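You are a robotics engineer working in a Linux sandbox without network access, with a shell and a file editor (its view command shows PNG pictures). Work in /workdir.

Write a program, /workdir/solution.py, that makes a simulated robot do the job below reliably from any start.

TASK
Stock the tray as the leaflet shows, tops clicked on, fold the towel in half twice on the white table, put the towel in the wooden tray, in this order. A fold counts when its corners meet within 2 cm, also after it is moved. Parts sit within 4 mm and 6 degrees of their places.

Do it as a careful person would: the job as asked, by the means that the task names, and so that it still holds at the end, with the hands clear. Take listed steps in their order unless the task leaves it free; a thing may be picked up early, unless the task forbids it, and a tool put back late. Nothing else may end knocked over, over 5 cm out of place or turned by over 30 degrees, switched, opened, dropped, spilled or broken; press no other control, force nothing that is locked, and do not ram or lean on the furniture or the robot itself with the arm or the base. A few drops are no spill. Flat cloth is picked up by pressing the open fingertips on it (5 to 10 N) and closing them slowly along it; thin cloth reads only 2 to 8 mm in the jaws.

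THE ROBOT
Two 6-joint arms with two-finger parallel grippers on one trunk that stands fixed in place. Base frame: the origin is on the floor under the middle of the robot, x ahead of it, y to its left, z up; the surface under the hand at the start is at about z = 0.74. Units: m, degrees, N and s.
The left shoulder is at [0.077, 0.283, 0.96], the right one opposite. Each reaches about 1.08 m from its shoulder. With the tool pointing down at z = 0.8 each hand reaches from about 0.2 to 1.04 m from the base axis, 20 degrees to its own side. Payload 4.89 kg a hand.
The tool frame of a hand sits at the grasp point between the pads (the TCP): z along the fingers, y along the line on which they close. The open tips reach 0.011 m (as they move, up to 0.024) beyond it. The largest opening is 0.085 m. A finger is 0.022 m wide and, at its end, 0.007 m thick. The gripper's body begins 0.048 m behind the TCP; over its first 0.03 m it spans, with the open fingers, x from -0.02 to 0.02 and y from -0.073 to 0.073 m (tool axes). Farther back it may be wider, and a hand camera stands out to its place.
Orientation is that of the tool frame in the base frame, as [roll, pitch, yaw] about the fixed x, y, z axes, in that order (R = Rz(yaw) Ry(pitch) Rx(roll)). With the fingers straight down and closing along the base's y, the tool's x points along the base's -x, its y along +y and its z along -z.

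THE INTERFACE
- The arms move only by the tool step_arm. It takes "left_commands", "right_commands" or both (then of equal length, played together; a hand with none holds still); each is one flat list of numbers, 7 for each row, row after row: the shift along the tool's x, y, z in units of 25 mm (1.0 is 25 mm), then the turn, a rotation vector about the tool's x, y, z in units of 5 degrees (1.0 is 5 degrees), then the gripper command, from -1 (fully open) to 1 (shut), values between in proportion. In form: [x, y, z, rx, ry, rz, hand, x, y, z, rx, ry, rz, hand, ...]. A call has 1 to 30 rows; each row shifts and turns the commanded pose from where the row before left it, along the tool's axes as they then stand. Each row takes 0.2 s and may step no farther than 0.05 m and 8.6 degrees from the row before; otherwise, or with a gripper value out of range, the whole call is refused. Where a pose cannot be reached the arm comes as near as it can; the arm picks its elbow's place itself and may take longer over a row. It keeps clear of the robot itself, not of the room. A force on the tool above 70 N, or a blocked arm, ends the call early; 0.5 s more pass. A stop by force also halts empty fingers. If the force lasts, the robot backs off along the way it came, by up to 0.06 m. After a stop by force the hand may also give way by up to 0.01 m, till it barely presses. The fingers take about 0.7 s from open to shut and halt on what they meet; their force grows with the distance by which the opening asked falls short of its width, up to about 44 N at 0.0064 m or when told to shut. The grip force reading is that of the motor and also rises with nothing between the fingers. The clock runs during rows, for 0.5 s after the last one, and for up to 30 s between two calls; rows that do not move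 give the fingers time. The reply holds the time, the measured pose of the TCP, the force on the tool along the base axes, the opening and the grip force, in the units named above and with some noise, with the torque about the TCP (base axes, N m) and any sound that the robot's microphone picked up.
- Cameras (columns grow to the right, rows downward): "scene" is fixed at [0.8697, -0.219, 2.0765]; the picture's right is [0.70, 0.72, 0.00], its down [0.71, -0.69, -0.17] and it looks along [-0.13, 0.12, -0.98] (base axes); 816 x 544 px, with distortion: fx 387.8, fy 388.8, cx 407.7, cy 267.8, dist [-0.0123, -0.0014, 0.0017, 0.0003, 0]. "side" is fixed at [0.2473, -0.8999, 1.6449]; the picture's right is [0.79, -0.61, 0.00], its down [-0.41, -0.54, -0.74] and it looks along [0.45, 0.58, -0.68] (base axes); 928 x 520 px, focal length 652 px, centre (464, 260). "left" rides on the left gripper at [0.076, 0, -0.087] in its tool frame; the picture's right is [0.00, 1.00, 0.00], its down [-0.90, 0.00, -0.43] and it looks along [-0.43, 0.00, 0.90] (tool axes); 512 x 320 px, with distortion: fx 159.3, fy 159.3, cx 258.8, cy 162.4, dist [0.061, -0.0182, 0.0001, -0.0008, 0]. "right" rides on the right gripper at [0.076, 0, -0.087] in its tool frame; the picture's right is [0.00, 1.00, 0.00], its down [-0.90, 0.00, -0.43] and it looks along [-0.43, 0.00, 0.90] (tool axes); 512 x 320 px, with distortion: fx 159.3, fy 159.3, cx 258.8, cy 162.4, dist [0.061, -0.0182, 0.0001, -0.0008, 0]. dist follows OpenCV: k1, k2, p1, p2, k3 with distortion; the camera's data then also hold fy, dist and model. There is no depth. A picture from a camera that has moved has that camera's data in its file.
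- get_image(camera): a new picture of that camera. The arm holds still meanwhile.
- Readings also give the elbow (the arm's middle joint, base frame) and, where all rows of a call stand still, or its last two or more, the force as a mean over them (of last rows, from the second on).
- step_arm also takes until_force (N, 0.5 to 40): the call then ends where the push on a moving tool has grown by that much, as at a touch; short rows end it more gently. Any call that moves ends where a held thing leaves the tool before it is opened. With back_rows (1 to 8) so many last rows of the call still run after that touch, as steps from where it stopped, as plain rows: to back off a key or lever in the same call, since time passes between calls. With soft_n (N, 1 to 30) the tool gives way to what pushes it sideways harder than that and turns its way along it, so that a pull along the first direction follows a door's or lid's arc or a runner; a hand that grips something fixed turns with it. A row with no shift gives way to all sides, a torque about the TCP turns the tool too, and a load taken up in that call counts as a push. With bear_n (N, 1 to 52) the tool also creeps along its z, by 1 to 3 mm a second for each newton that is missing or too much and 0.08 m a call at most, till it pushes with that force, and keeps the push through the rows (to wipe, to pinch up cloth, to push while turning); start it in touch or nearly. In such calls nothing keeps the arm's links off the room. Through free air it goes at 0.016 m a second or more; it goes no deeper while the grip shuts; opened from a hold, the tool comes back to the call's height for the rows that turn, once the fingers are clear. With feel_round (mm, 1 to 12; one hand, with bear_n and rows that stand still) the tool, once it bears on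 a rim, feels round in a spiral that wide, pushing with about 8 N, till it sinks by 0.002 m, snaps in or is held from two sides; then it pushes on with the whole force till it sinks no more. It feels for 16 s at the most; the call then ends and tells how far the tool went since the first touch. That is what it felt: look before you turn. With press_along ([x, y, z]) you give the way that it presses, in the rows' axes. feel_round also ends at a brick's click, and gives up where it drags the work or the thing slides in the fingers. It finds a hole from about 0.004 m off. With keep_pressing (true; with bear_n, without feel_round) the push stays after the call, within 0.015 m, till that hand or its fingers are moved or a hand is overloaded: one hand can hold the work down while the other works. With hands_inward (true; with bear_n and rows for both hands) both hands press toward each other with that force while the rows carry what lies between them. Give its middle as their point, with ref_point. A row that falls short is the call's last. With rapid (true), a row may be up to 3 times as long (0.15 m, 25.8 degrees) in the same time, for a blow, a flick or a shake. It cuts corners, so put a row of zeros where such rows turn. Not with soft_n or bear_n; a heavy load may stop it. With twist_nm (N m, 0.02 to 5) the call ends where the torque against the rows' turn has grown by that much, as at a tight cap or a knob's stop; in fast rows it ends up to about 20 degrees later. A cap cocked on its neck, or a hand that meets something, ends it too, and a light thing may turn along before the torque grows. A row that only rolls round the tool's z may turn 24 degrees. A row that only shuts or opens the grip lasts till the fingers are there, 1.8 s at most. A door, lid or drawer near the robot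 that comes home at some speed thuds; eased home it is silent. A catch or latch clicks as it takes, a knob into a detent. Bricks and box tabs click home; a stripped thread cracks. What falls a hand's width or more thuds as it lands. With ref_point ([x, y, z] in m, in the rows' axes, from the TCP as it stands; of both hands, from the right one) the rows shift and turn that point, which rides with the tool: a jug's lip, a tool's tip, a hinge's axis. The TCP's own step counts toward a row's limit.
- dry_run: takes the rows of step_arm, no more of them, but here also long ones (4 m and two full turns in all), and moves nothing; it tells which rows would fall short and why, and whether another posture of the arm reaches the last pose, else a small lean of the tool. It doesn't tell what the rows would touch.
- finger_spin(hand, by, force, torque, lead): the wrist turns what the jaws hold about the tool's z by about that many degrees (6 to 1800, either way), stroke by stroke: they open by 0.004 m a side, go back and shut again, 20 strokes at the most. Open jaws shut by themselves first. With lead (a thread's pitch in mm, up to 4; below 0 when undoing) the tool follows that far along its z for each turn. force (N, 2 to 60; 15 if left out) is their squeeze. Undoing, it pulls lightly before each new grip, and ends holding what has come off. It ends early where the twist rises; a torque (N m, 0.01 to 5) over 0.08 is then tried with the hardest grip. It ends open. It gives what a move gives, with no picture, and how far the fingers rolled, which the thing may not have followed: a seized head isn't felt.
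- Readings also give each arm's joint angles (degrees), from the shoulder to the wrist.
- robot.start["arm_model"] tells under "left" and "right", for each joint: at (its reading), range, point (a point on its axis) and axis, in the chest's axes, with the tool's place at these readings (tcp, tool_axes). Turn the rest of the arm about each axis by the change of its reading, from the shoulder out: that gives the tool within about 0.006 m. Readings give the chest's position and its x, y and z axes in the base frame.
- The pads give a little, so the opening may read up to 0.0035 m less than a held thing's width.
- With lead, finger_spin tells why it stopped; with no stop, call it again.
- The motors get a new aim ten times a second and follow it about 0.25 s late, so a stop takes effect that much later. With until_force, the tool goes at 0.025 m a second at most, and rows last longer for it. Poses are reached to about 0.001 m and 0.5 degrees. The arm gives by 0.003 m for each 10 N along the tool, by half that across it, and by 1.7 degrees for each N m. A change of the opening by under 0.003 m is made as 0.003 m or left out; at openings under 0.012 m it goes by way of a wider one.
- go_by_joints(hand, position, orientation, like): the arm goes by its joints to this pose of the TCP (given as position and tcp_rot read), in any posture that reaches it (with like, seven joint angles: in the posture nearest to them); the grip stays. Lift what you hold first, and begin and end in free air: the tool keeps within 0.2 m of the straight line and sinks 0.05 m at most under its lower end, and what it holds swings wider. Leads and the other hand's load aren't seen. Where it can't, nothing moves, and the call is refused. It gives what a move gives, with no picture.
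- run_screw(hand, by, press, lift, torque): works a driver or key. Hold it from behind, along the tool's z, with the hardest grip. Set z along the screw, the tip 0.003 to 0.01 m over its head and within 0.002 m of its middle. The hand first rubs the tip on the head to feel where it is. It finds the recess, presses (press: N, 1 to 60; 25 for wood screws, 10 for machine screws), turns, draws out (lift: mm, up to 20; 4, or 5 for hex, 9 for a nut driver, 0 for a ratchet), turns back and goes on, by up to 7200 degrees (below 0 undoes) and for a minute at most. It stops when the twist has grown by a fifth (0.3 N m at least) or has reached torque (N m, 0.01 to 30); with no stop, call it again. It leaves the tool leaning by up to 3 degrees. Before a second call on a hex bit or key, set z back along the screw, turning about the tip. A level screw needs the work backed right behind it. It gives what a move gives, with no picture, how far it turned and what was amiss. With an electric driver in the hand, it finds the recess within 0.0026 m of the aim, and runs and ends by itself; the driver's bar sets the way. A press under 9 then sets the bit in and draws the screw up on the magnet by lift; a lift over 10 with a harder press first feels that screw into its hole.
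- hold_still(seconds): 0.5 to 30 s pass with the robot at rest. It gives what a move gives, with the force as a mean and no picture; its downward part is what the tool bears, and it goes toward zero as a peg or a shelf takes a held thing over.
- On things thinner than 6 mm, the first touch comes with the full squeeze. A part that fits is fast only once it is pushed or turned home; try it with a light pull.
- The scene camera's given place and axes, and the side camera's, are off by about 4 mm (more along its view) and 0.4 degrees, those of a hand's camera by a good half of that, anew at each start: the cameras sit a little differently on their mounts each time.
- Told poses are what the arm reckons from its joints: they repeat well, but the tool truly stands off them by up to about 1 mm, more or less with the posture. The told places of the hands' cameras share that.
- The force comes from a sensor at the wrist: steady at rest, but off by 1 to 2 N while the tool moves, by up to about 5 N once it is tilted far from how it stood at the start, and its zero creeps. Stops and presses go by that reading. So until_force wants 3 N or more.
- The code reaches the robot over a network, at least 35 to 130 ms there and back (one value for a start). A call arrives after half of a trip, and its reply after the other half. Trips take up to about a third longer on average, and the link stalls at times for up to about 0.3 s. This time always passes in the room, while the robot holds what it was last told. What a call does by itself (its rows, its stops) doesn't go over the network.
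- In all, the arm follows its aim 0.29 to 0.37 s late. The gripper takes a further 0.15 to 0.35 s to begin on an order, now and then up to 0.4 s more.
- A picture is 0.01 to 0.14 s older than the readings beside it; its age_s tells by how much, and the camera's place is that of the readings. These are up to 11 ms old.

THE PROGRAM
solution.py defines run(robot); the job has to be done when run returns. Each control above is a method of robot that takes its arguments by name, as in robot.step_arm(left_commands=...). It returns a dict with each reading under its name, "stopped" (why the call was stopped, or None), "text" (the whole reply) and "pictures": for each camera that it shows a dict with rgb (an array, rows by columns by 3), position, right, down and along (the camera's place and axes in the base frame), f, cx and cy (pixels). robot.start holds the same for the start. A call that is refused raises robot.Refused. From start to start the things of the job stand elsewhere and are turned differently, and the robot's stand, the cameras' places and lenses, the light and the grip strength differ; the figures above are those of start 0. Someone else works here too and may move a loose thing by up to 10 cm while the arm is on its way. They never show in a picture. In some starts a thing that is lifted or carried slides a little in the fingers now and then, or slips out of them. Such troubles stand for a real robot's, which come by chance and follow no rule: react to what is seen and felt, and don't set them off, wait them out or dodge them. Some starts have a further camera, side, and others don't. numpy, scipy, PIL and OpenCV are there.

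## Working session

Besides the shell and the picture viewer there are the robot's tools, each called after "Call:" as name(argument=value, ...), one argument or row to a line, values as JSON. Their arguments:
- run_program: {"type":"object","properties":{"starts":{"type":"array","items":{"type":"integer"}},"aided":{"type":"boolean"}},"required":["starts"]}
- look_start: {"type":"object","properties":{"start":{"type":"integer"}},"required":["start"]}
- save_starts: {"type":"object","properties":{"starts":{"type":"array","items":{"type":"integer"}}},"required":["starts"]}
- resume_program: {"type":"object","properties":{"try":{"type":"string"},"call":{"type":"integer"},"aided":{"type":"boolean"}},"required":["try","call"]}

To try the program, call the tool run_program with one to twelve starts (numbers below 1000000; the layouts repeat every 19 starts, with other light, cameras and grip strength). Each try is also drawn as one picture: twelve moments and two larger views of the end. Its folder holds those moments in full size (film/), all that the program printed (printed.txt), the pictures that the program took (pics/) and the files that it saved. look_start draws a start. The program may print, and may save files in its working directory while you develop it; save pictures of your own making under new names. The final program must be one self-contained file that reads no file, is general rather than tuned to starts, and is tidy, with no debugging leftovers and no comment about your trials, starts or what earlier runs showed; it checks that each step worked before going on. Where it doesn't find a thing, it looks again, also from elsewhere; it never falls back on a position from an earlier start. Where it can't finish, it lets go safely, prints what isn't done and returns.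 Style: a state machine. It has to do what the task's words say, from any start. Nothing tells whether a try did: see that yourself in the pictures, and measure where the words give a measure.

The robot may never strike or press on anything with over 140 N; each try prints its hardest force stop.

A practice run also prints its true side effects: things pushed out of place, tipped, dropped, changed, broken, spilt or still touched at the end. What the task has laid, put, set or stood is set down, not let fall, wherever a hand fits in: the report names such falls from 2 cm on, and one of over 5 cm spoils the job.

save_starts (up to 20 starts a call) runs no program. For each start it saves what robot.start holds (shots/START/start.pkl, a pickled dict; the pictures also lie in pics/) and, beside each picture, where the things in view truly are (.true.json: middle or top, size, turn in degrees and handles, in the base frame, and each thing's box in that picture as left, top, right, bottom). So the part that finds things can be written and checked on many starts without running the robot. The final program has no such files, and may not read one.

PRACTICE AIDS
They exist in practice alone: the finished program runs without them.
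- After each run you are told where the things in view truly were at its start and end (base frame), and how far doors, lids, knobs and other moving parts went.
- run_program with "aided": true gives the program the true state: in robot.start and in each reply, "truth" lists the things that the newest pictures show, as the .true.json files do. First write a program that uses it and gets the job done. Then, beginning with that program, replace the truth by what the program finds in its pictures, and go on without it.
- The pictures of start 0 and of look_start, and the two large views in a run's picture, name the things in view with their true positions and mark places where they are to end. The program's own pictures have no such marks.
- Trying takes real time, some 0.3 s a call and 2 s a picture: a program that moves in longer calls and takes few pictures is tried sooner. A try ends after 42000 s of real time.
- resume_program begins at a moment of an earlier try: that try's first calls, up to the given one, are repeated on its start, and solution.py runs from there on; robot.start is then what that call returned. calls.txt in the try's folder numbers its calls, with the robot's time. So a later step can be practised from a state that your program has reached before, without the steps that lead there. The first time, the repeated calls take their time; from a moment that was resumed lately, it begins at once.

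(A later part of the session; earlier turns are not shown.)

```bash
cd /workdir && cat dev/src/a_geometry.py dev/src/b_vision.py
```

```text
import copy
import re
from collections import Counter
from dataclasses import dataclass
from itertools import product

import cv2
import numpy as np
from scipy.optimize import least_squares
from scipy.spatial.transform import Rotation, Slerp

HANDS = ("left", "right")
SIDE = {"left": 1.0, "right": -1.0}
OTHER = {"left": "right", "right": "left"}
AHEAD, LEFT, UP = np.eye(3)
OPEN = 0.085
CAMERA = np.array([0.076, 0.0, -0.087])
CAMERA_AXES = np.array([[0.0, 1.0, 0.0], [-0.902, 0.0, -0.431], [-0.431, 0.0, 0.902]])
MOUNT_SPREAD = np.array([0.003, 0.003, 0.006, 0.005, 0.005, 0.005])

TABLE, TABLE_Z = np.array([0.70, 1.20]), 0.74
TRAY, TRAY_TOP, TRAY_FLOOR = np.array([0.28, 0.284]), 0.766, 0.746
WELLS = np.array([[0.102, 0.066 * k, 0.0] for k in (1.5, 0.5, -0.5, -1.5)])
HOLLOW, HOLLOW_MIDDLE = np.array([0.198, 0.27]), np.array([-0.034, 0.0, 0.0])
HOLDER = np.array([0.10, 0.044])


class Trouble(Exception):
    """A step did not turn out as it should."""


# ---------------------------------------------------------------- geometry

def unit(v):
    v = np.asarray(v, float)
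    return v / (np.linalg.norm(v, axis=-1, keepdims=True) + 1e-12)


def heading(deg):
    return np.array([np.cos(np.radians(deg)), np.sin(np.radians(deg)), 0.0])


def bearing(v):
    return np.degrees(np.arctan2(v[1], v[0]))


def turn(axis, deg):
    return Rotation.from_rotvec(unit(axis) * np.radians(deg)).as_matrix()


def tool(yaw=0.0, pitch=0.0):
    """Fingers down and closing along y, swung forward by pitch, then turned by yaw."""
    return turn(UP, yaw) @ turn([0, 1, 0], -pitch) @ np.diag([-1.0, 1.0, -1.0])


def at(xy, z):
    return np.array([xy[0], xy[1], z], float)


def apart(a, b):
    """The level distance between two points."""
    return float(np.hypot(a[0] - b[0], a[1] - b[1]))


def raised(pose, by):
    return pose[0] + by * UP, pose[1]


def angle_between(a, b):
    return np.degrees(np.arccos(np.clip((np.sum(a * b) - 1) / 2, -1, 1)))


def frame(axis):
    """A rotation whose z is the given axis."""
    z = unit(axis)
    x = unit(np.cross([0, 1, 0] if abs(z[1]) < 0.9 else [1, 0, 0], z))
    return np.c_[x, np.cross(z, x), z]


def circle(count):
    a = np.linspace(0, 2 * np.pi, count, endpoint=False)
    return np.c_[np.cos(a), np.sin(a), 0 * a]


def square(reach, step):
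    a = np.arange(-reach, reach + step / 2, step)
    return np.stack(np.meshgrid(a, a, [0.0]), -1).reshape(-1, 3)


def ramp(value, low, high):
    return np.clip((value - low) / (high - low), 0, 1)


def effort(a, b):
    """The number of full-speed rows between two poses."""
    return max(np.linalg.norm(b[0] - a[0]) / 0.048, angle_between(a[1], b[1]) / 8.3)


def length(poses):
    return sum(effort(a, b) for a, b in zip(poses, poses[1:]))


def sweep(poses, count):
    """count poses, evenly spaced in effort, from just after the first pose to the last."""
    marks = np.cumsum([0.0] + [effort(a, b) + 1e-6 for a, b in zip(poses, poses[1:])])
    ts = np.minimum(np.linspace(0, marks[-1], count + 1)[1:], marks[-1])
    places = np.array([np.interp(ts, marks, column) for column in np.array([p for p, _ in poses]).T]).T
    return list(zip(places, Slerp(marks, Rotation.from_matrix([R for _, R in poses]))(ts).as_matrix()))


# ---------------------------------------------------------------- the arms

def azimuth(hand, p):
    """The direction in which the arm lies when its hand hangs over p."""
    d = np.array(p[:2]) - [0.06, 0.42 * SIDE[hand]]
    return bearing(d) + SIDE[hand] * np.degrees(np.arcsin(0.134 / max(np.linalg.norm(d), 0.2)))


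def posture(hand, pose, bend=16, fold=148):
    """The wrist's roll and the places of the elbow and the wrist joints; None if the pose is out of easy reach."""
    (p, R), side = pose, SIDE[hand]
    base, flange = np.array([0.06, 0.42 * side, 0.96]), p - 0.242 * R[:, 2]
    out = heading(azimuth(hand, flange))
    across = np.array([-out[1], out[0], 0.0])
    if apart(flange, base) < 0.2 or abs(R[:, 2] @ across) > 0.95:
        return None
    link = unit(np.cross(R[:, 2], across))
    wrist = flange - 0.1 * link
    x, z = (wrist - base) @ out, wrist[2] - base[2]
    elbow = np.arccos(np.clip((x * x + z * z - 0.425 ** 2 - 0.392 ** 2) / (2 * 0.425 * 0.392), -1, 1))
    shoulder = np.arctan2(x, z) - np.arctan2(0.392 * np.sin(elbow), 0.425 + 0.392 * np.cos(elbow))
    nod = np.degrees(shoulder + elbow + np.arctan2(link[2], link @ out))
    roll = np.degrees(np.arctan2(R[:, 1] @ link, -R[:, 0] @ link))
    if not (bend < np.degrees(elbow) < fold and shoulder > -0.6 and -50 < nod < 255 and abs(roll) < 173 - bend / 2):
        return None
    return roll, np.array([base + 0.425 * (np.sin(shoulder) * out + np.cos(shoulder) * UP),
                           wrist + 0.127 * side * across, wrist, flange])


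def leaning(hand, p, yaw=None):
    """The pose at p with the fingers down, or leaning outward just enough to be reached."""
    out = azimuth(hand, p)
    for lean in range(0, 91, 3):
        pose = np.array(p, float), turn(heading(out - 90), lean) @ tool(out if yaw is None else yaw)
        if posture(hand, pose, 26):
            break
    return pose


def within(hand, pose):
    """The pose, drawn in or pushed out just enough to be reached."""
    out = heading(azimuth(hand, pose[0]))
    shifted = [(pose[0] + d * out, pose[1]) for d in sorted(np.arange(-20, 11) / 100, key=abs)]
    return next((pose for pose in shifted if posture(hand, pose, 14)), pose)


def tip_reach(opening):
    """How far the fingertips stand beyond the tool's origin."""
    return 0.025 - 0.014 * (opening / OPEN) ** 2.4


def hand_spheres(opening):
    """The fingers (first 18), the gripper's body, its camera and the wrist, as x, y, z, radius in tool axes."""
    tip, half = tip_reach(opening), opening / 2
    finger = [(x, half + 0.004, tip - d, 0.0045) for x in (-0.0075, 0, 0.0075) for d in (0.0045, 0.012)]
    finger += [(x, half + 0.006, tip - 0.022, 0.007) for x in (-0.005, 0.005)] + [(0, half + 0.009, tip - 0.035, 0.011)]
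    knuckle = [(0, half + 0.014, tip - 0.049, 0.014), (0, 0.032 + 0.5 * half, -0.052, 0.02), (0, 0.045, -0.075, 0.022)]
    body = [(0, 0, -0.068, 0.021), (0, 0, -0.105, 0.042), (0, 0, -0.15, 0.045), (0, 0, -0.2, 0.05),
            (0.082, 0, -0.098, 0.028), (0.05, 0, -0.12, 0.015), (-0.048, 0, -0.13, 0.022)]
    return np.array([(x, s * y, z, r) for x, y, z, r in finger + knuckle for s in (-1, 1)] + body)


def carried(spheres, pose):
    return np.c_[spheres[:, :3] @ pose[1].T + pose[0], spheres[:, 3]]


def arm_spheres(hand, pose):
    """The forearm and the wrist; none if the pose is out of reach."""
    arm = posture(hand, pose, 0)
    joints = np.vstack([np.linspace(*arm[1][:2], 6), arm[1][2:]]) if arm else np.zeros((0, 3))
    return np.c_[joints, np.full(len(joints), 0.062)]


def whole_arm(hand, pose):
    return np.vstack([arm_spheres(hand, pose), carried(hand_spheres(OPEN)[18:], pose)])


def between(a, b):
    """The least gap between two sets of spheres."""
    return (np.linalg.norm(a[:, None, :3] - b[:, :3], axis=-1) - a[:, 3:] - b[:, 3]).min(initial=1.0)


class Rig:
    """Moves the hands through poses given in the base frame."""

    def __init__(self, robot):
        self.robot, self.reply = robot, robot.start
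        self.opening = {hand: OPEN if self.width(hand) > 0.08 else 0.0 for hand in HANDS}
        self.clicks = 0

    def pose(self, hand):
        R = Rotation.from_euler("xyz", self.reply[hand + "_tcp_rot"], degrees=True).as_matrix()
        return np.array(self.reply[hand + "_position"], float), R

    def width(self, hand):
        return self.reply[hand + "_width"]

    def listen(self, reply):
        self.clicks += bool(re.search("heard.*(click|snap)", reply["text"]))
        return reply

    def play(self, paths, openings=None, **options):
        """Runs one pose a row for each hand in paths. Returns why it was stopped, or None."""
        rows, widths = {}, {}
        for hand, path in paths.items():
            widths[hand] = np.broadcast_to((openings or {}).get(hand, self.opening[hand]), len(path))
            rows[hand] = [[*R0.T @ (p - p0) / 0.025, *Rotation.from_matrix(R0.T @ R).as_rotvec(degrees=True) / 5,
                           np.clip(1 - 2 * w / OPEN, -1, 1)]
                          for (p0, R0), (p, R), w in zip([self.pose(hand)] + path, path, widths[hand])]
            self.opening[hand] = float(widths[hand][-1])
        for k in range(0, max(map(len, rows.values())), 30):
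            commands = {hand + "_commands": np.ravel(r[k:k + 30]).tolist() for hand, r in rows.items()}
            self.reply = self.listen(self.robot.step_arm(**commands, **options))
            if self.reply["stopped"]:
                break
        return self.reply["stopped"]

    def move(self, goals, pace=1.0, openings=None, rest=0, **options):
        """goals: for each hand the poses to pass through. pace: the share of the top speed."""
        ways = {hand: [self.pose(hand)] + list(poses) for hand, poses in goals.items()}
        count = int(max(map(length, ways.values())) / pace) + 1
        return self.play({hand: sweep(way, count) + way[-1:] * rest for hand, way in ways.items()}, openings, **options)

    def go(self, hand, *poses, opening=None, **options):
        return self.move({hand: poses}, openings=None if opening is None else {hand: opening}, **options)

    def shift(self, hand, by, **options):
        p, R = self.pose(hand)
        return self.go(hand, (p + by, R), **options)

    def settle(self, hands, rows=3):
        return self.play({hand: [self.pose(hand)] * rows for hand in hands})

    def grip(self, hand, opening, rows=1, **options):
        widths = np.linspace(min(self.width(hand), OPEN), opening, rows + 1)[1:]
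        return self.play({hand: [self.pose(hand)] * rows}, {hand: widths}, **options)

    def press(self, hand, force, seconds, **options):
        """Bears straight down with this force."""
        pose = self.pose(hand)
        return self.play({hand: [pose] * round(seconds / 0.2)}, bear_n=force, press_along=(-pose[1][2]).tolist(), **options)

    def picture(self, camera):
        return self.listen(self.robot.get_image(camera=camera))["pictures"][camera]


# ---------------------------------------------------------------- pictures

def sample(image, pixels):
    """Bilinear samples of an image at pixels (..., 2); zero outside."""
    flat = np.reshape(pixels, (-1, 2)).astype(np.float32)
    values = cv2.remap(image, np.resize(flat, (len(flat) // 512 + 1, 512, 2)), None, cv2.INTER_LINEAR)
    return values.reshape(-1, *image.shape[2:])[:len(flat)].reshape(np.shape(pixels)[:-1] + image.shape[2:])


def slopes(rgb):
    smooth = cv2.GaussianBlur(np.float32(rgb @ [0.3, 0.4, 0.3]), (0, 0), 0.6)
    return np.dstack([cv2.Sobel(smooth, cv2.CV_32F, *d, scale=1 / 8) for d in ((1, 0), (0, 1))])


def table_white(rgb):
    """The colour of the lit table: that of the picture's bright, nearly grey pixels."""
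    pixels = rgb[::3, ::3].reshape(-1, 3)
    grey = pixels[np.ptp(pixels, axis=1) <= 0.22 * pixels.max(axis=1)]
    level = grey.min(axis=1)
    return np.median(grey[level >= np.percentile(level, 75)], axis=0) + 1 if len(grey) else np.full(3, 200.0)


def tints(colours):
    """How much each colour, given as a share of the table's white, looks like each material."""
    r, g, b = np.moveaxis(colours, -1, 0)
    top = colours.max(axis=-1) + 0.03
    hue = (g - b) / (np.maximum(r - b, 0) + 0.02)
    return {"wood": ramp((r - b) / top, 0.2, 0.35) * ramp(hue, 0.2, 0.33) * ramp(hue, 0.95, 0.8),
            "towel": ramp((r - g) / top, 0.08, 0.18) * ramp(hue, 0.36, 0.24),
            "oil": ramp((g - b) / top, 0.15, 0.35) * ramp(hue, 0.8, 1.0),
            "vinegar": ramp((r - g) / top, 0.2, 0.35) * ramp(hue, 0.25, 0.1),
            "black": ramp(top, 0.5, 0.3) * ramp(np.ptp(colours, axis=-1), 0.17, 0.09)}


class View:
    """A picture with its camera. mount: the camera's shift (m) and turn (rad) from where it is told to be."""

    def __init__(self, picture, mount):
        self.rgb = picture["rgb"].astype(np.float32)
        self.told = np.array(picture["position"]), np.array([picture[k] for k in ("right", "down", "along")])
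        self.focal = np.array([picture["f"], picture.get("fy", picture["f"])])
        self.middle = np.array([picture["cx"], picture["cy"]])
        self.dist = np.zeros(5) if picture.get("dist") is None else np.array(picture["dist"], float)
        self.free = np.ones(self.rgb.shape[:2], np.float32)
        self.slopes, self.white = slopes(self.rgb), table_white(self.rgb)
        self.remount(mount)

    def remount(self, mount):
        position, axes = self.told
        self.position = position + mount[:3] @ axes
        self.axes = Rotation.from_rotvec(mount[3:]).as_matrix() @ axes

    def project(self, points):
        c = (points - self.position) @ self.axes.T
        x, y = (np.clip(c[..., k] / np.maximum(c[..., 2], 1e-3), -2, 2) for k in (0, 1))
        k1, k2, p1, p2, k3 = self.dist
        r2 = np.minimum(x * x + y * y, 4.0)
        bulge = 1 + r2 * (k1 + r2 * (k2 + r2 * k3))
        bent = x * bulge + 2 * p1 * x * y + p2 * (r2 + 2 * x * x), y * bulge + 2 * p2 * x * y + p1 * (r2 + 2 * y * y)
        return np.stack(bent, -1) * self.focal + self.middle

    def rays(self, pixels):
        flat = (np.reshape(pixels, (-1, 1, 2)) - self.middle) / self.focal
        xy = cv2.undistortPoints(flat, np.eye(3), self.dist)[:, 0]
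        return unit(np.c_[xy, np.ones(len(xy))] @ self.axes).reshape(*np.shape(pixels)[:-1], 3)

    def tinted(self, tint):
        """The view with no edges but those of what has this tint."""
        view = copy.copy(self)
        view.slopes = slopes(np.dstack([100 - 100 * tints(self.rgb / self.white)[tint]] * 3))
        return view

    def sees(self, points):
        return sample(self.free, self.project(points)) > 0.9

    def hide(self, spheres):
        """Marks what these spheres cover as unseen."""
        for *centre, radius in spheres:
            sight = centre - self.position
            if sight @ self.axes[2] > radius:
                rim = centre + radius * circle(14) @ frame(sight).T
                cv2.fillConvexPoly(self.free, np.round(self.project(rim)).astype(np.int32), 0.0)

    def normals(self, points, tangents):
        pixels = self.project(points)
        return pixels, unit(self.project(points + 1e-4 * tangents) - pixels)[..., ::-1] * [1, -1]

    def agreement(self, outline, shifts):
        """How well an outline, moved by each shift, runs along the picture's edges (up to 1).

        An outline is its points, its tangents and the side on which it is lighter (zeros if that is not known)."""
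        points, tangents, lighter = outline
        pixels, n = self.normals(points, tangents)
        sign = np.sign(((self.project(points + 1e-4 * lighter) - pixels) * n).sum(1)) * lighter.any(axis=1)
        pixels = self.project(points + shifts[:, None])
        free, g = sample(self.free, pixels), sample(self.slopes, pixels)
        across, along = g[..., 0] * n[:, 0] + g[..., 1] * n[:, 1], g[..., 0] * n[:, 1] - g[..., 1] * n[:, 0]
        power = across ** 2 + along ** 2
        score = np.where(sign, sign * across / (np.sqrt(power) + 6), 0.6 * (across ** 2 - along ** 2) / (power + 6))
        weight = np.where(sign, 2 / max(np.count_nonzero(sign), 12), 1 / max(np.sum(sign == 0), 30))
        return (score * free) @ weight / np.maximum(free @ weight, 0.7 * weight.sum() + 1e-9)

    def nearest_edges(self, pixels, normals, reach):
        """Where, along each normal, the clearest edge lies, and how far it is to be trusted."""
        steps = np.arange(-reach - 1, reach + 1.01, 0.5)
        line = pixels[:, None] + normals[:, None] * steps[:, None]
        values = sample(self.rgb, line)
        values = (values[:, :-2] + 2 * values[:, 1:-1] + values[:, 2:]) / 4
        slope, offsets = np.linalg.norm(values[:, 2:] - values[:, :-2], axis=-1), steps[2:-2]
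        k = np.clip(np.argmax(slope * np.exp(-0.5 * (offsets / reach) ** 2), axis=1), 1, len(offsets) - 2)
        a, b, c = (slope[np.arange(len(k)), k + j] for j in (-1, 0, 1))
        peak = offsets[k] + 0.5 * np.clip(0.5 * (c - a) / np.maximum(2 * b - a - c, 1e-3), -1, 1)
        return pixels + normals * peak[:, None], b / (b + 15) * (sample(self.free, line).min(axis=1) > 0.99)


def fit_outline(views, outline, start, spread, reaches=(4, 2.5, 2), mounted=False):
    """Fits parameters so that outline(parameters, view) lies on edges; returns them and the share that does.

    With mounted, the last six parameters are the mount of the views' camera."""
    def placed(x, view):
        if mounted:
            view.remount(x[-6:])
        return outline(x, view)

    def misses(u):
        return np.concatenate([t * ((v.project(placed(start + u * spread, v)[0]) - q) * n).sum(1) for v, n, q, t in marks] + [0.3 * u])

    u = np.zeros(len(start))
    for reach in reaches:
        marks = []
        for view in views:
            pixels, normals = view.normals(*placed(start + u * spread, view)[:2])
            marks.append((view, normals, *view.nearest_edges(pixels, normals, reach)))
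        u = least_squares(misses, u, loss="cauchy", f_scale=0.15 * reach, max_nfev=8).x
    trust = np.concatenate([mark[3] for mark in marks])
    return start + u * spread, trust[np.abs(misses(u)[:len(trust)]) < 0.6 * trust].sum() / (trust.sum() + 1)


def mean_under(image, mask):
    return cv2.filter2D(np.float32(image), -1, np.float32(mask / mask.sum()))


class Chart:
    """A level grid over a part of the room; rows run along x, columns along y."""

    def __init__(self, low, high, step):
        self.low, self.step = np.array(low[:2], float), step
        self.xy = np.stack(np.meshgrid(*[np.arange(a, b, step) for a, b in zip(self.low, high)], indexing="ij"), -1)

    def points(self, z):
        return np.dstack([self.xy, np.full(self.xy.shape[:2], z)])

    def draw(self, view, z):
        """The view's colours, as shares of white, as they would lie at height z, and where it sees them."""
        pixels = view.project(self.points(z))
        return sample(view.rgb, pixels) / view.white, sample(view.free, pixels)

    def read(self, image, points):
        return sample(np.float32(image), (np.asarray(points)[..., 1::-1] - self.low[::-1]) / self.step)

    def kernel(self, reach):
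        a = np.arange(-round(reach / self.step), round(reach / self.step) + 1) * self.step
        return np.stack(np.meshgrid(a, a, indexing="ij"), -1)

    def disc(self, radius):
        return np.uint8(np.linalg.norm(self.kernel(radius), axis=-1) <= radius)

    def around(self, image, outer, inner=-1.0):
        """The mean of the image over a disc or ring about each cell."""
        r = np.linalg.norm(self.kernel(outer), axis=-1)
        return mean_under(image, (r <= outer) & (r > inner))

    def near(self, point, radius):
        return np.linalg.norm(self.xy - point[:2], axis=-1) < radius

    def peaks(self, score, count=1, gap=0.0):
        score, found = score.copy(), []
        for _ in range(count):
            k = np.unravel_index(score.argmax(), score.shape)
            found.append((score[k], self.xy[k]))
            score[self.near(self.xy[k], gap)] = -np.inf
        return found


# ---------------------------------------------------------------- the table and what stands fast on it

def rectangle(size, count):
    """Points along a rectangle about the origin, their tangents and the outward normals."""
    normals = np.repeat([heading(a) for a in (0, 90, 180, 270)], count, axis=0)
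    tangents = np.cross(UP, normals)
    return (normals + tangents * np.tile(np.linspace(-0.92, 0.92, count), 4)[:, None]) * np.r_[size / 2, 0], tangents, normals


def joined(*outlines):
    return tuple(np.vstack(column) for column in zip(*outlines))


def table_outline(centre):
    """The table's edges, but for the one at the wall."""
    points, tangents, normals = rectangle(TABLE, 50)
    return points[50:] + at(centre, TABLE_Z), tangents[50:], -normals[50:]


def tray_outline(tray, view, wells=range(4)):
    """The silhouette of a tray at x, y, yaw and the rims of these wells."""
    R, out = turn(UP, tray[2]), circle(24)
    points, tangents, normals = rectangle(TRAY, 20)
    points[:, 2] = np.where((((view.told[0] - at(tray, 0)) @ R - points) * normals).sum(1) > 0, TABLE_Z, TRAY_TOP)
    rims = [(WELLS[k] + 0.0217 * out + TRAY_TOP * UP, np.cross(UP, out), out) for k in wells]
    points, tangents, normals = (column @ R.T for column in joined((points, tangents, normals), *rims))
    return points + at(tray, 0), tangents, normals


def find_table(view):
    shifts = Chart((0.45, -0.4), (1.2, 0.3), 0.005).points(0).reshape(-1, 3)
    scores = np.concatenate([view.agreement(table_outline((0, 0)), part) for part in np.array_split(shifts, 10)])
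    return scores.max(), shifts[scores.argmax(), :2]


def find_block(view, table, size, yaws):
    """How clearly a wooden block of this size is seen on the table, and its x, y and yaw."""
    chart = Chart(table - TABLE / 2, table + TABLE / 2, 0.004)
    colours, seen = chart.draw(view, 0.758)
    wood, found = tints(colours)["wood"] * seen, []
    for yaw in yaws:
        edge = (np.abs(chart.kernel(0.75 * max(size) + 0.02) @ turn(UP, yaw)[:2, :2]) - size / 2).max(axis=-1)
        score, xy = chart.peaks(mean_under(wood, (edge < 0) & (edge > -0.02)) - mean_under(wood, (edge > 0.004) & (edge < 0.02)))[0]
        found.append((score, np.r_[xy, yaw]))
    return max(found, key=lambda f: f[0])


def find_leaflet(view, table):
    """How clearly the leaflet is seen, and its x, y and yaw, from the three brown trays drawn on it."""
    colours = view.rgb / view.white
    brown = np.float32(tints(colours)["wood"] * ramp(colours.mean(2), 0.6, 0.45))
    shifts = Chart(table + [-0.05, -0.5], table + [0.3, 0.35], 0.006).points(0).reshape(-1, 1, 3)
    drawings = np.array([[0.72, 0.29, 0.2, 0.15], [0.13, -0.64, 0.28, 0.17], [-0.6, -0.57, 0.25, 0.34]])

    def level(yaw, size):
        u, v = (drawings[:, :2] + size * circle(10)[:, None, :2] * drawings[:, 2:]).reshape(-1, 2).T
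        face = np.c_[-0.0215 + 0.0735 * v, 0.21 * u, 0.8725 + 0.1325 * v]
        return sample(brown, view.project(face @ turn(UP, yaw).T + shifts)).mean(1)

    scores = {yaw: level(yaw, 0.75) - level(yaw, 1.4) for yaw in range(-30, 31, 3)}
    yaw = max(scores, key=lambda a: scores[a].max())
    return scores[yaw].max(), np.r_[shifts[scores[yaw].argmax(), 0, :2], yaw]
```

```bash
cd /workdir && cat dev/src/c_parts.py dev/src/d_room.py
```

```text
# ---------------------------------------------------------------- the parts

DARK, PLAIN, SHINY = range(3)


class Shape:
    """A turned part, in mm. profile: rows of height, radius and the look from there on.
    marks: circles on it, as x, y, height, radius and 1 if they are darker inside, -1 if lighter, else 0.
    shade: the height below which its outline is unclear while it stands."""

    def __init__(self, profile, marks=(), shade=0):
        self.z, self.r = np.array(profile, float).T[:2] / 1000
        self.looks, self.height, self.shade = [row[2] for row in profile], self.z[-1], shade / 1000
        rims = [(0, 0, z, r, look == DARK, False) for z, r, look in profile]
        rows = []
        for x, y, z, r, sign, mark in rims + [(*m, True) for m in marks]:
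            out = circle(int(4 + r) * (1 + mark))
            rows.append(np.c_[(out * r + [x, y, z]) / 1000, np.cross(UP, out), out * sign, np.full(len(out), mark)])
        self.circles = np.vstack(rows)

    def flanks(self, eye):
        """The silhouette lines seen from eye, and the streaks of light between them on metal."""
        rows = []
        for z0, z1, r0, r1, look in zip(self.z, self.z[1:], self.r, self.r[1:], self.looks):
            if z1 - z0 < 0.003:
                continue
            count, slope = int((z1 - z0) / 0.004) + 1, (r1 - r0) / (z1 - z0)
            z = z0 + (z1 - z0) * (np.arange(count) + 0.5) / count
            r = r0 + slope * (z - z0)
            cosine = (r - slope * (z - eye[2])) / (np.hypot(*eye[:2]) + 1e-9)
            for share in (-1, -0.45, -0.15, 0.15, 0.45, 1) if look == SHINY else (-1, 1):
                a = np.arctan2(eye[1], eye[0]) + share * np.arccos(np.clip(cosine, -1, 1))
                out = np.c_[np.cos(a), np.sin(a), 0 * a]
                row = np.c_[out[:, :2] * r[:, None], z, out * slope + UP, out * (look == DARK), np.full(count, abs(share) < 1)]
                rows.append(row[np.abs(cosine) < 1])
        return rows

    def outline(self, foot, axes, view):
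        """The silhouette and the marks that the part shows to this view."""
        eye = (view.position - foot) @ axes
        rows = np.vstack([self.circles] + self.flanks(eye))
        rows = rows[rows[:, 2] >= self.shade * (axes[2, 2] > 0.9)]
        steps = np.arange(-0.081, 0.082, 0.002)
        way = rows[:, None, :3] + unit(eye - rows[:, :3])[:, None] * steps[:, None]
        inside = np.hypot(way[..., 0], way[..., 1]) < np.interp(way[..., 2], self.z, self.r, 0, 0) - 0.0003
        rows = rows[~(inside & ((steps > 0) | (rows[:, 9:] == 0))).any(axis=1)]
        return foot + rows[:, :3] @ axes.T, rows[:, 3:6] @ axes.T, rows[:, 6:9] @ axes.T


@dataclass
class Kind:
    shape: Shape
    count: int
    telling: float      # the height on it of what shows best from above
    tips: float         # the height of the fingertips when it is taken standing
    width: float        # what the jaws then read
    sure: float         # the agreement from which on it counts as seen


CRUET = Shape([(0, 20, DARK), (31, 20, PLAIN), (54, 20, DARK), (63, 19.7, DARK), (73, 18, DARK), (85, 10.5, DARK), (102, 10.5, DARK)],
              [(0, 0, 102, 7.2, 1)], shade=54)
SALT = Shape([(0, 20, PLAIN), (51, 20, PLAIN), (51.1, 16.8, PLAIN), (60, 16.8, PLAIN)], [(0, 0, 60, 13.6, 1), (0, 0, 60, 17, -1)])
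PEPPER = Shape([(0, 20, DARK), (25, 20, DARK), (51, 20, DARK), (51.1, 16.8, DARK), (60, 16.8, DARK)], shade=25)
TOP = Shape([(0, 21, PLAIN), (12, 21, PLAIN), (17, 15.5, PLAIN)], [(x, y, 17, 1.5, 1) for x, y, _ in 8.2 * circle(6)] + [(0, 0, 0, 17.4, 0)])
POURER = Shape([(0, 6.8, DARK), (12, 7, DARK), (12.1, 11.5, SHINY), (21, 11, PLAIN), (21.1, 4, SHINY), (52, 2.2, PLAIN)],
               [(0, 0, 12, 7, 1)])
KINDS = {"oil": Kind(CRUET, 1, 0.068, 0.044, 0.04, 0.4), "vinegar": Kind(CRUET, 1, 0.068, 0.044, 0.04, 0.4),
         "pepper": Kind(PEPPER, 1, 0.048, 0.03, 0.04, 0.35), "top": Kind(TOP, 2, 0.015, 0.003, 0.042, 0.35),
         "salt": Kind(SALT, 1, 0.06, 0.03, 0.04, 0.26), "pourer": Kind(POURER, 2, 0.006, 0.002, 0.022, 0.42)}
TINTS = {"oil": "oil", "vinegar": "vinegar", "pepper": "black", "pourer": "black"}


@dataclass(eq=False)
class Part:
    name: str
    foot: np.ndarray
    axes: np.ndarray
    score: float = 0.0

    @property
    def kind(self):
        return KINDS[self.name]

    @property
    def upright(self):
        return self.axes[2, 2] > 0.9

    @property
    def lying(self):
        return abs(self.axes[2, 2]) < 0.5

    def point(self, along):
        return self.foot + along * self.axes[:, 2]

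    def middle(self):
        return self.point(0.016 if self.name == "pourer" else self.kind.shape.height / 2)

    def moved(self, pose, to):
        """The part as it is once the hand that holds it has gone from one pose to another."""
        R = to[1] @ pose[1].T
        return Part(self.name, to[0] + R @ (self.foot - pose[0]), R @ self.axes)

    def slices(self):
        shape = self.kind.shape
        z = np.union1d(shape.z, np.arange(0, shape.height, 0.012))
        return np.c_[self.foot + z[:, None] * self.axes[:, 2], np.interp(z, shape.z, shape.r)]

    def posts(self):
        """Upright cylinders (x, y, radius, top) that hold the part."""
        x, y, z, r = self.slices().T
        return np.c_[x, y, r, z + r * np.hypot(*self.axes[:2, 2])]

    def spheres(self):
        """Small spheres on the part's skin."""
        rim = circle(6) @ self.axes.T
        return np.vstack([np.c_[s[:3] + max(s[3] - 0.004, 0) * rim, np.full(6, 0.004)] for s in self.slices()])


def resting(name, ground, fallen=False, step=10):
    """The poses (foot, axes) in which such a part may rest over a point of the ground; fallen: also on its side or head."""
    def lying(lean, height, along, step):
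        turns = [turn(UP, yaw) @ turn(LEFT, lean) for yaw in range(0, 360, step)]
        return [(ground + height * UP - along * axes[:, 2], axes) for axes in turns]

    if name == "pourer":
        return lying(94, 0.0117, 0.006, step)
    if name == "top":
        return [(ground, turn(UP, yaw)) for yaw in range(0, 60, 10)] + [(ground + TOP.height * UP, turn(LEFT, 180))] * fallen
    return [(ground, np.eye(3))] + lying(90, 0.02, KINDS[name].shape.height / 2, 4) * fallen


def best_pose(views, name, poses, shifts):
    """The part in the best of these poses, each tried at all shifts."""
    shape = KINDS[name].shape
    scores = np.array([np.mean([view.agreement(shape.outline(*pose, view), shifts) for view in views], 0) for pose in poses])
    i, k = np.unravel_index(scores.argmax(), scores.shape)
    return Part(name, poses[i][0] + shifts[k], poses[i][1], scores[i, k])


def fit_part(views, name, poses, reach):
    """The part that fits the views best within reach of these poses, slid and turned on the level."""
    if name in TINTS and name != "pourer" and len(poses) > 1:
        plain, views = views, [view.tinted(TINTS[name]) for view in views]
        part = best_pose(views, name, poses, square(reach, 0.002))
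        if part.upright:
            return fit_part(plain, name, [(part.foot, part.axes)], 0.006)
        poses, reach = [(part.foot, part.axes)] * 2, 0.002
    part = best_pose(views, name, poses, square(reach, 0.0012))
    for reach, spread in ((0.0016, 7), (0.0006, 2.5)):
        pivot = part.point(0.007) if name == "pourer" else part.middle()
        turns = [turn(UP, a) for a in (np.linspace(-spread, spread, 5) if len(poses) > 1 else [0])]
        part = best_pose(views, name, [(pivot + T @ (part.foot - pivot), T @ part.axes) for T in turns], square(reach, reach / 3))
    return part


def likeness(name, chart, view, lying=False):
    """For each cell, how much it looks as if such a part were there, and whether the view sees it."""
    colours, seen = chart.draw(view, TABLE_Z + (0.012 if name == "pourer" else 0.02 if lying else KINDS[name].telling))
    if name == "salt" and lying:
        score = 2 * chart.around(ramp(np.linalg.norm(slopes(colours * 200), axis=-1), 2, 8), 0.033)
        score *= ramp(chart.around(ramp(np.ptp(colours, axis=2), 0.2, 0.1) * ramp(colours.min(axis=2), 0.3, 0.5), 0.036), 0.75, 0.95)
    elif name in ("salt", "top"):
        gy, gx = np.moveaxis(slopes(colours * 200), -1, 0)
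        x, y = np.moveaxis(chart.kernel(0.024), -1, 0)
        band, a = (np.hypot(x, y) > 0.011) & (np.hypot(x, y) < (0.02 if name == "salt" else 0.023)), 2 * np.arctan2(y, x)
        score = sum(cv2.filter2D(np.float32(d / (gx ** 2 + gy ** 2 + 4)), -1, np.float32(k * band / band.sum()))
                    for d, k in ((gx ** 2 - gy ** 2, np.cos(a)), (2 * gx * gy, np.sin(a))))
        score *= chart.around(ramp(colours.min(axis=2), 0.3, 0.5), 0.016)
    else:
        tint = tints(colours)[TINTS[name]]
        radius = 0.0055 if name == "pourer" else 0.015
        score = chart.around(tint, radius) - chart.around(tint, radius + 0.016, radius + 0.007)
    return score, ramp(chart.around(seen, 0.025), 0.8, 1)


def blend(chart, views, measure):
    """The mean of measure(view) -> (values, seen) over the views, the steep ones counting most."""
    total, weights = 0, 0.1
    for view in views:
        values, seen = measure(view)
        slant = np.linalg.norm(chart.xy - view.position[:2], axis=-1) / (view.position[2] - TABLE_Z)
        weight = seen * np.exp(-(slant / 0.9) ** 2)
        total, weights = total + weight * values, weights + weight
    return total / weights


def candidates(name, chart, views, allowed, ground, fallen):
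    """The likeliest places of such a part, each fitted to the two views that see it most steeply."""
    found = []
    for lying in {False, fallen and name not in ("pourer", "top")}:
        likely = blend(chart, views, lambda view: likeness(name, chart, view, lying))
        for level, xy in chart.peaks(np.where(allowed, likely, -1), KINDS[name].count + 3, 0.03):
            seeing = sorted((v for v in views if v.sees(at(xy, 0.77) + 0.02 * circle(6)).all()), key=lambda v: apart(v.position, xy))
            if seeing and level > 0.15:
                reach = 0.004 if name == "pourer" else 0.034 if lying else 0.012
                part = fit_part(seeing[:2], name, resting(name, ground(xy), lying or fallen and name == "top", 20), reach)
                found.append((part.score + 0.6 * min(level, 0.3 if fallen else 1), part))
    best = []
    for _, part in sorted(found, key=lambda f: -f[0]):
        if all(apart(part.middle(), other.middle()) > 0.015 for other in best):
            best.append(part)
    return best


def towel_mask(chart, views, z):
    """Where the checked cloth lies."""
    def checks(view):
        colours, seen = chart.draw(view, z)
        red = np.uint8(tints(colours)["towel"] > 0.5)
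        return cv2.morphologyEx(red, cv2.MORPH_CLOSE, chart.disc(0.025)), ramp(chart.around(seen, 0.015), 0.8, 1)

    mask = cv2.morphologyEx(np.uint8(blend(chart, views, checks) > 0.45), cv2.MORPH_OPEN, chart.disc(0.008))
    count, labels, stats, _ = cv2.connectedComponentsWithStats(mask)
    return labels == 1 + stats[1:, cv2.CC_STAT_AREA].argmax() if count > 1 else mask > 0


# ---------------------------------------------------------------- keeping clear of things

PARKED = {"left": (np.array([0.36, 0.42, 1.15]), tool(10)), "right": (np.array([0.36, -0.5, 1.15]), tool(-20))}
STRAY, SPOUT = 0.1, 0.0065


@dataclass
class Grasp:
    pose: tuple
    width: float        # what the jaws read once they hold the part
    opening: float      # their opening on the way there


def box_gap(points, place, size, top):
    d = np.abs((points - at(place, TABLE_Z)) @ turn(UP, place[2])) - [*size / 2, top - TABLE_Z]
    return np.linalg.norm(np.maximum(d, 0), axis=-1) + np.minimum(d.max(axis=-1), 0)


def post_gap(points, posts):
    """The distance of each point to the nearest upright cylinder (rows of x, y, radius, top)."""
    side = np.hypot(points[:, :1] - posts[:, 0], points[:, 1:2] - posts[:, 1]) - posts[:, 2]
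    over = points[:, 2:3] - posts[:, 3]
    gap = np.hypot(np.maximum(side, 0), np.maximum(over, 0)) + np.minimum(np.maximum(side, over), 0)
    return gap.min(axis=1, initial=1.0)


class Room:
    """What is known to stand where, and the poses and ways that keep clear of it."""

    def __init__(self, table, tray, holder, leaflet):
        self.table, self.tray, self.holder, self.leaflet = table, tray, holder, leaflet
        self.loose, self.placed, self.towel = [], {}, np.zeros((0, 4))

    def well(self, k, z=TRAY_FLOOR):
        return at(self.tray, z) + turn(UP, self.tray[2]) @ WELLS[k]

    def in_hollow(self, points):
        """How far each point lies inside the walls of the tray's compartment."""
        local = (points - at(self.tray, 0)) @ turn(UP, self.tray[2]) - HOLLOW_MIDDLE
        return (HOLLOW / 2 - np.abs(local[..., :2])).min(axis=-1)

    def floor(self, points):
        return np.where(self.in_hollow(points) > 0, TRAY_FLOOR, TABLE_Z)

    def ground(self, xy):
        return at(xy, self.floor(at(xy, 0)))

    def fixed_gap(self, points):
        """The distance of each point to the tray's sides, the holder, the leaflet and the walls."""
        back, across, up = ((points - at(self.leaflet, TABLE_Z)) @ turn(UP, self.leaflet[2])).T
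        sides, inside = np.c_[0.485 * up - 0.875 * (back + 0.1), np.abs(across) - 0.215, up - 0.27], self.in_hollow(points)
        tray = np.where(inside > 0, np.hypot(inside, np.maximum(points[:, 2] - TRAY_TOP, 0)), box_gap(points, self.tray, TRAY, TRAY_TOP))
        return np.min([tray, box_gap(points, self.holder, HOLDER, TABLE_Z + 0.02),
                       np.linalg.norm(np.maximum(sides, 0), axis=1) + np.minimum(sides.max(axis=1), 0),
                       self.table[0] + 0.35 - points[:, 0], self.table[1] + 0.68 - points[:, 1]], axis=0)

    def free_gap(self, points):
        """The distance of each point to all that stands or lies on the table, and to the table's edges."""
        posts = np.vstack([self.towel] + [part.posts() for part in self.loose])
        return np.min([self.fixed_gap(points), post_gap(points, posts), (TABLE / 2 - np.abs(points[:, :2] - self.table)).min(axis=1)], axis=0)

    def gap(self, spheres, target=None, towel=True, wary=0.0):
        """The least distance of these spheres to anything but the target. wary: how far loose parts may have strayed."""
        posts = [part.posts() + [0, 0, wary * (part in self.loose), 0] for part in self.loose + list(self.placed.values()) if part is not target]
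        posts = np.vstack(posts + [self.towel[:len(self.towel) * towel]])
        gaps = np.minimum(self.fixed_gap(spheres[:, :3]), post_gap(spheres[:, :3], posts)) - spheres[:, 3]
        return min(gaps.min(), 10 * (spheres[:, 2] - spheres[:, 3] - self.floor(spheres[:, :3])).min())

    def clearance(self, hand, poses, spheres, bend=16, **options):
        """The least gap of the arm and these spheres of its hand over the poses; below 0 if one is out of reach."""
        postures = [posture(hand, pose, bend) for pose in poses]
        if None in postures or np.abs(np.diff([roll for roll, _ in postures])).max(initial=0) > 90:
            return -1.0
        swept = np.vstack([np.vstack([arm_spheres(hand, pose), carried(spheres, pose)]) for pose in poses])
        return min(self.gap(swept, **options), between(swept, whole_arm(OTHER[hand], PARKED[OTHER[hand]])) - 0.05)

    def way(self, hand, start, goal, spheres, laden):
        """Poses that lead from start to goal as low as is safe. A load goes round things rather than over them."""
        half, aside, tried = sweep([start, goal], 2)[0][1], unit(np.cross(UP, goal[0] - start[0])), []
        options = [(rise, bow) for rise in np.arange(0, 0.36, 0.02) for bow in np.arange(-3, 4) * 0.07]
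        for rise, bow in sorted(options, key=lambda o: o[0] + abs(o[1]) * (0.2 if laden else 5)):
            a, b = (within(hand, (at(p, max(p[2], min(start[0][2], goal[0][2]) + rise)), R)) for p, R in (start, goal))
            middle = (a[0] + b[0]) / 2 + bow * aside
            if bow and (np.abs(middle[:2] - self.table) > TABLE / 2 - 0.1).any():
                continue
            for R in (half, turn(UP, 180) @ half):
                way = [a, within(hand, (middle, R)), b]
                gap = self.clearance(hand, sweep(way, int(2 * length(way)) + 2), spheres, 6, wary=0.0 if laden else STRAY)
                if gap > (0.018 if laden else 0.012):
                    return way + [goal]
                tried.append((gap, way + [goal]))
                if gap > -1:
                    break
        gap, way = max(tried, key=lambda t: t[0])
        if gap < -0.02:
            raise Trouble(f"no clear way for the {hand} hand")
        return way

    def lookout(self, hand, point, like, opening, distance=0.125):
        """A pose near the orientation like whose camera sees the point from as straight above as may be."""
        out, spheres, options = azimuth(hand, point), hand_spheres(opening), []
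        for R in [like] + [turn(heading(out - 90), lean) @ tool(out + yaw) for lean in (0, 15, 30, 45) for yaw in range(-150, 151, 30)]:
            for slant in (0, 12, 24, 36, 48):
                sight = turn(heading(out - 90), slant) @ -UP
                across, down, along = CAMERA_AXES @ R.T @ sight
                if abs(across) < 0.7 * along and -0.65 * along < down < -0.1 * along:
                    options += [(2 * slant + 0.2 * angle_between(R, like) + 400 * more, (point - (distance + more) * sight - R @ CAMERA, R))
                                for more in (0, 0.02, 0.04, 0.06, 0.08, 0.1, 0.14)]
        for _, pose in sorted(options, key=lambda o: o[0]):
            if self.clearance(hand, [pose], spheres, 22, wary=STRAY) > 0.014:
                return pose
        raise Trouble(f"no place for the {hand} hand to look from")

    def grasp(self, hand, part, options):
        """Of the options (cost, pose, width), the grasp with the best mix of cost and room; None if none is safe."""
        for play in (0.018, 0.01):
            scored = []
            for cost, pose, width in options:
                spheres = hand_spheres(width + play)
                gap = self.clearance(hand, [pose, raised(pose, 0.1)], spheres, target=part, towel=False)
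                body = carried(spheres[18:], pose)
                if gap > 0.002 and (post_gap(body[:, :3], part.posts()) - body[:, 3]).min() > 0.003:
                    cloth = (post_gap(carried(spheres, pose)[:, :3], self.towel) - spheres[:, 3]).min()
                    scored.append((cost + 4000 * max(0.015 - gap, 0) + 1500 * max(0.01 - cloth, 0), Grasp(pose, width, width + play)))
            if scored:
                return min(scored, key=lambda s: s[0])[1]
        return None

    def plain_grasp(self, hand, part, like, pitches=(0, 12, -12, 25, -25, 38, 50)):
        """A grasp across the part, with as little lean as may be."""
        kind, floor = part.kind, self.floor(part.middle())
        yaws = bearing(part.axes[:, 2]) + np.array([0, 180]) if part.lying else np.arange(0, 360, 15)
        if part.name == "pourer":
            holds = [(0, part.point(0.0165), kind.tips, kind.width), (40, part.point(0.035), kind.tips, SPOUT)]
        else:
            holds = [(0, part.point(0.035), 0.008, kind.width) if part.lying else (0, part.foot, kind.tips, kind.width)]
        options = [(cost + abs(pitch), pinching(point, floor + tips, yaw, pitch, width), width)
                   for cost, point, tips, width in holds for yaw in yaws for pitch in pitches]
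        return self.grasp(hand, part, [(cost + 0.1 * angle_between(pose[1], like), pose, width) for cost, pose, width in options])

    def final_grasp(self, part):
        """The grasp with which the right hand can fit the part; None if there is none."""
        if not part.lying:
            return self.plain_grasp("right", part, tool(70), [0]) if part.upright else None
        along, tips, width = (0.035, 0.0015, SPOUT) if part.name == "pourer" else (0.038, 0.007, part.kind.width)
        pose = pinching(part.point(along), self.floor(part.middle()) + tips, bearing(part.axes[:, 2]), -45, width)
        return self.grasp("right", part, [(0, pose, width)])


def pinching(point, tips, yaw, pitch, width):
    """The pose whose fingertips end at height tips, their lower corner at the point if they lean."""
    R = tool(yaw, pitch)
    corner = 0.008 * np.clip(pitch / 30, -1, 1)
    drop = abs((0.011 * np.sign(pitch) - corner) * np.sin(np.radians(pitch)))
    return at(point, tips + drop) - R @ [corner, 0, tip_reach(width)], R
```

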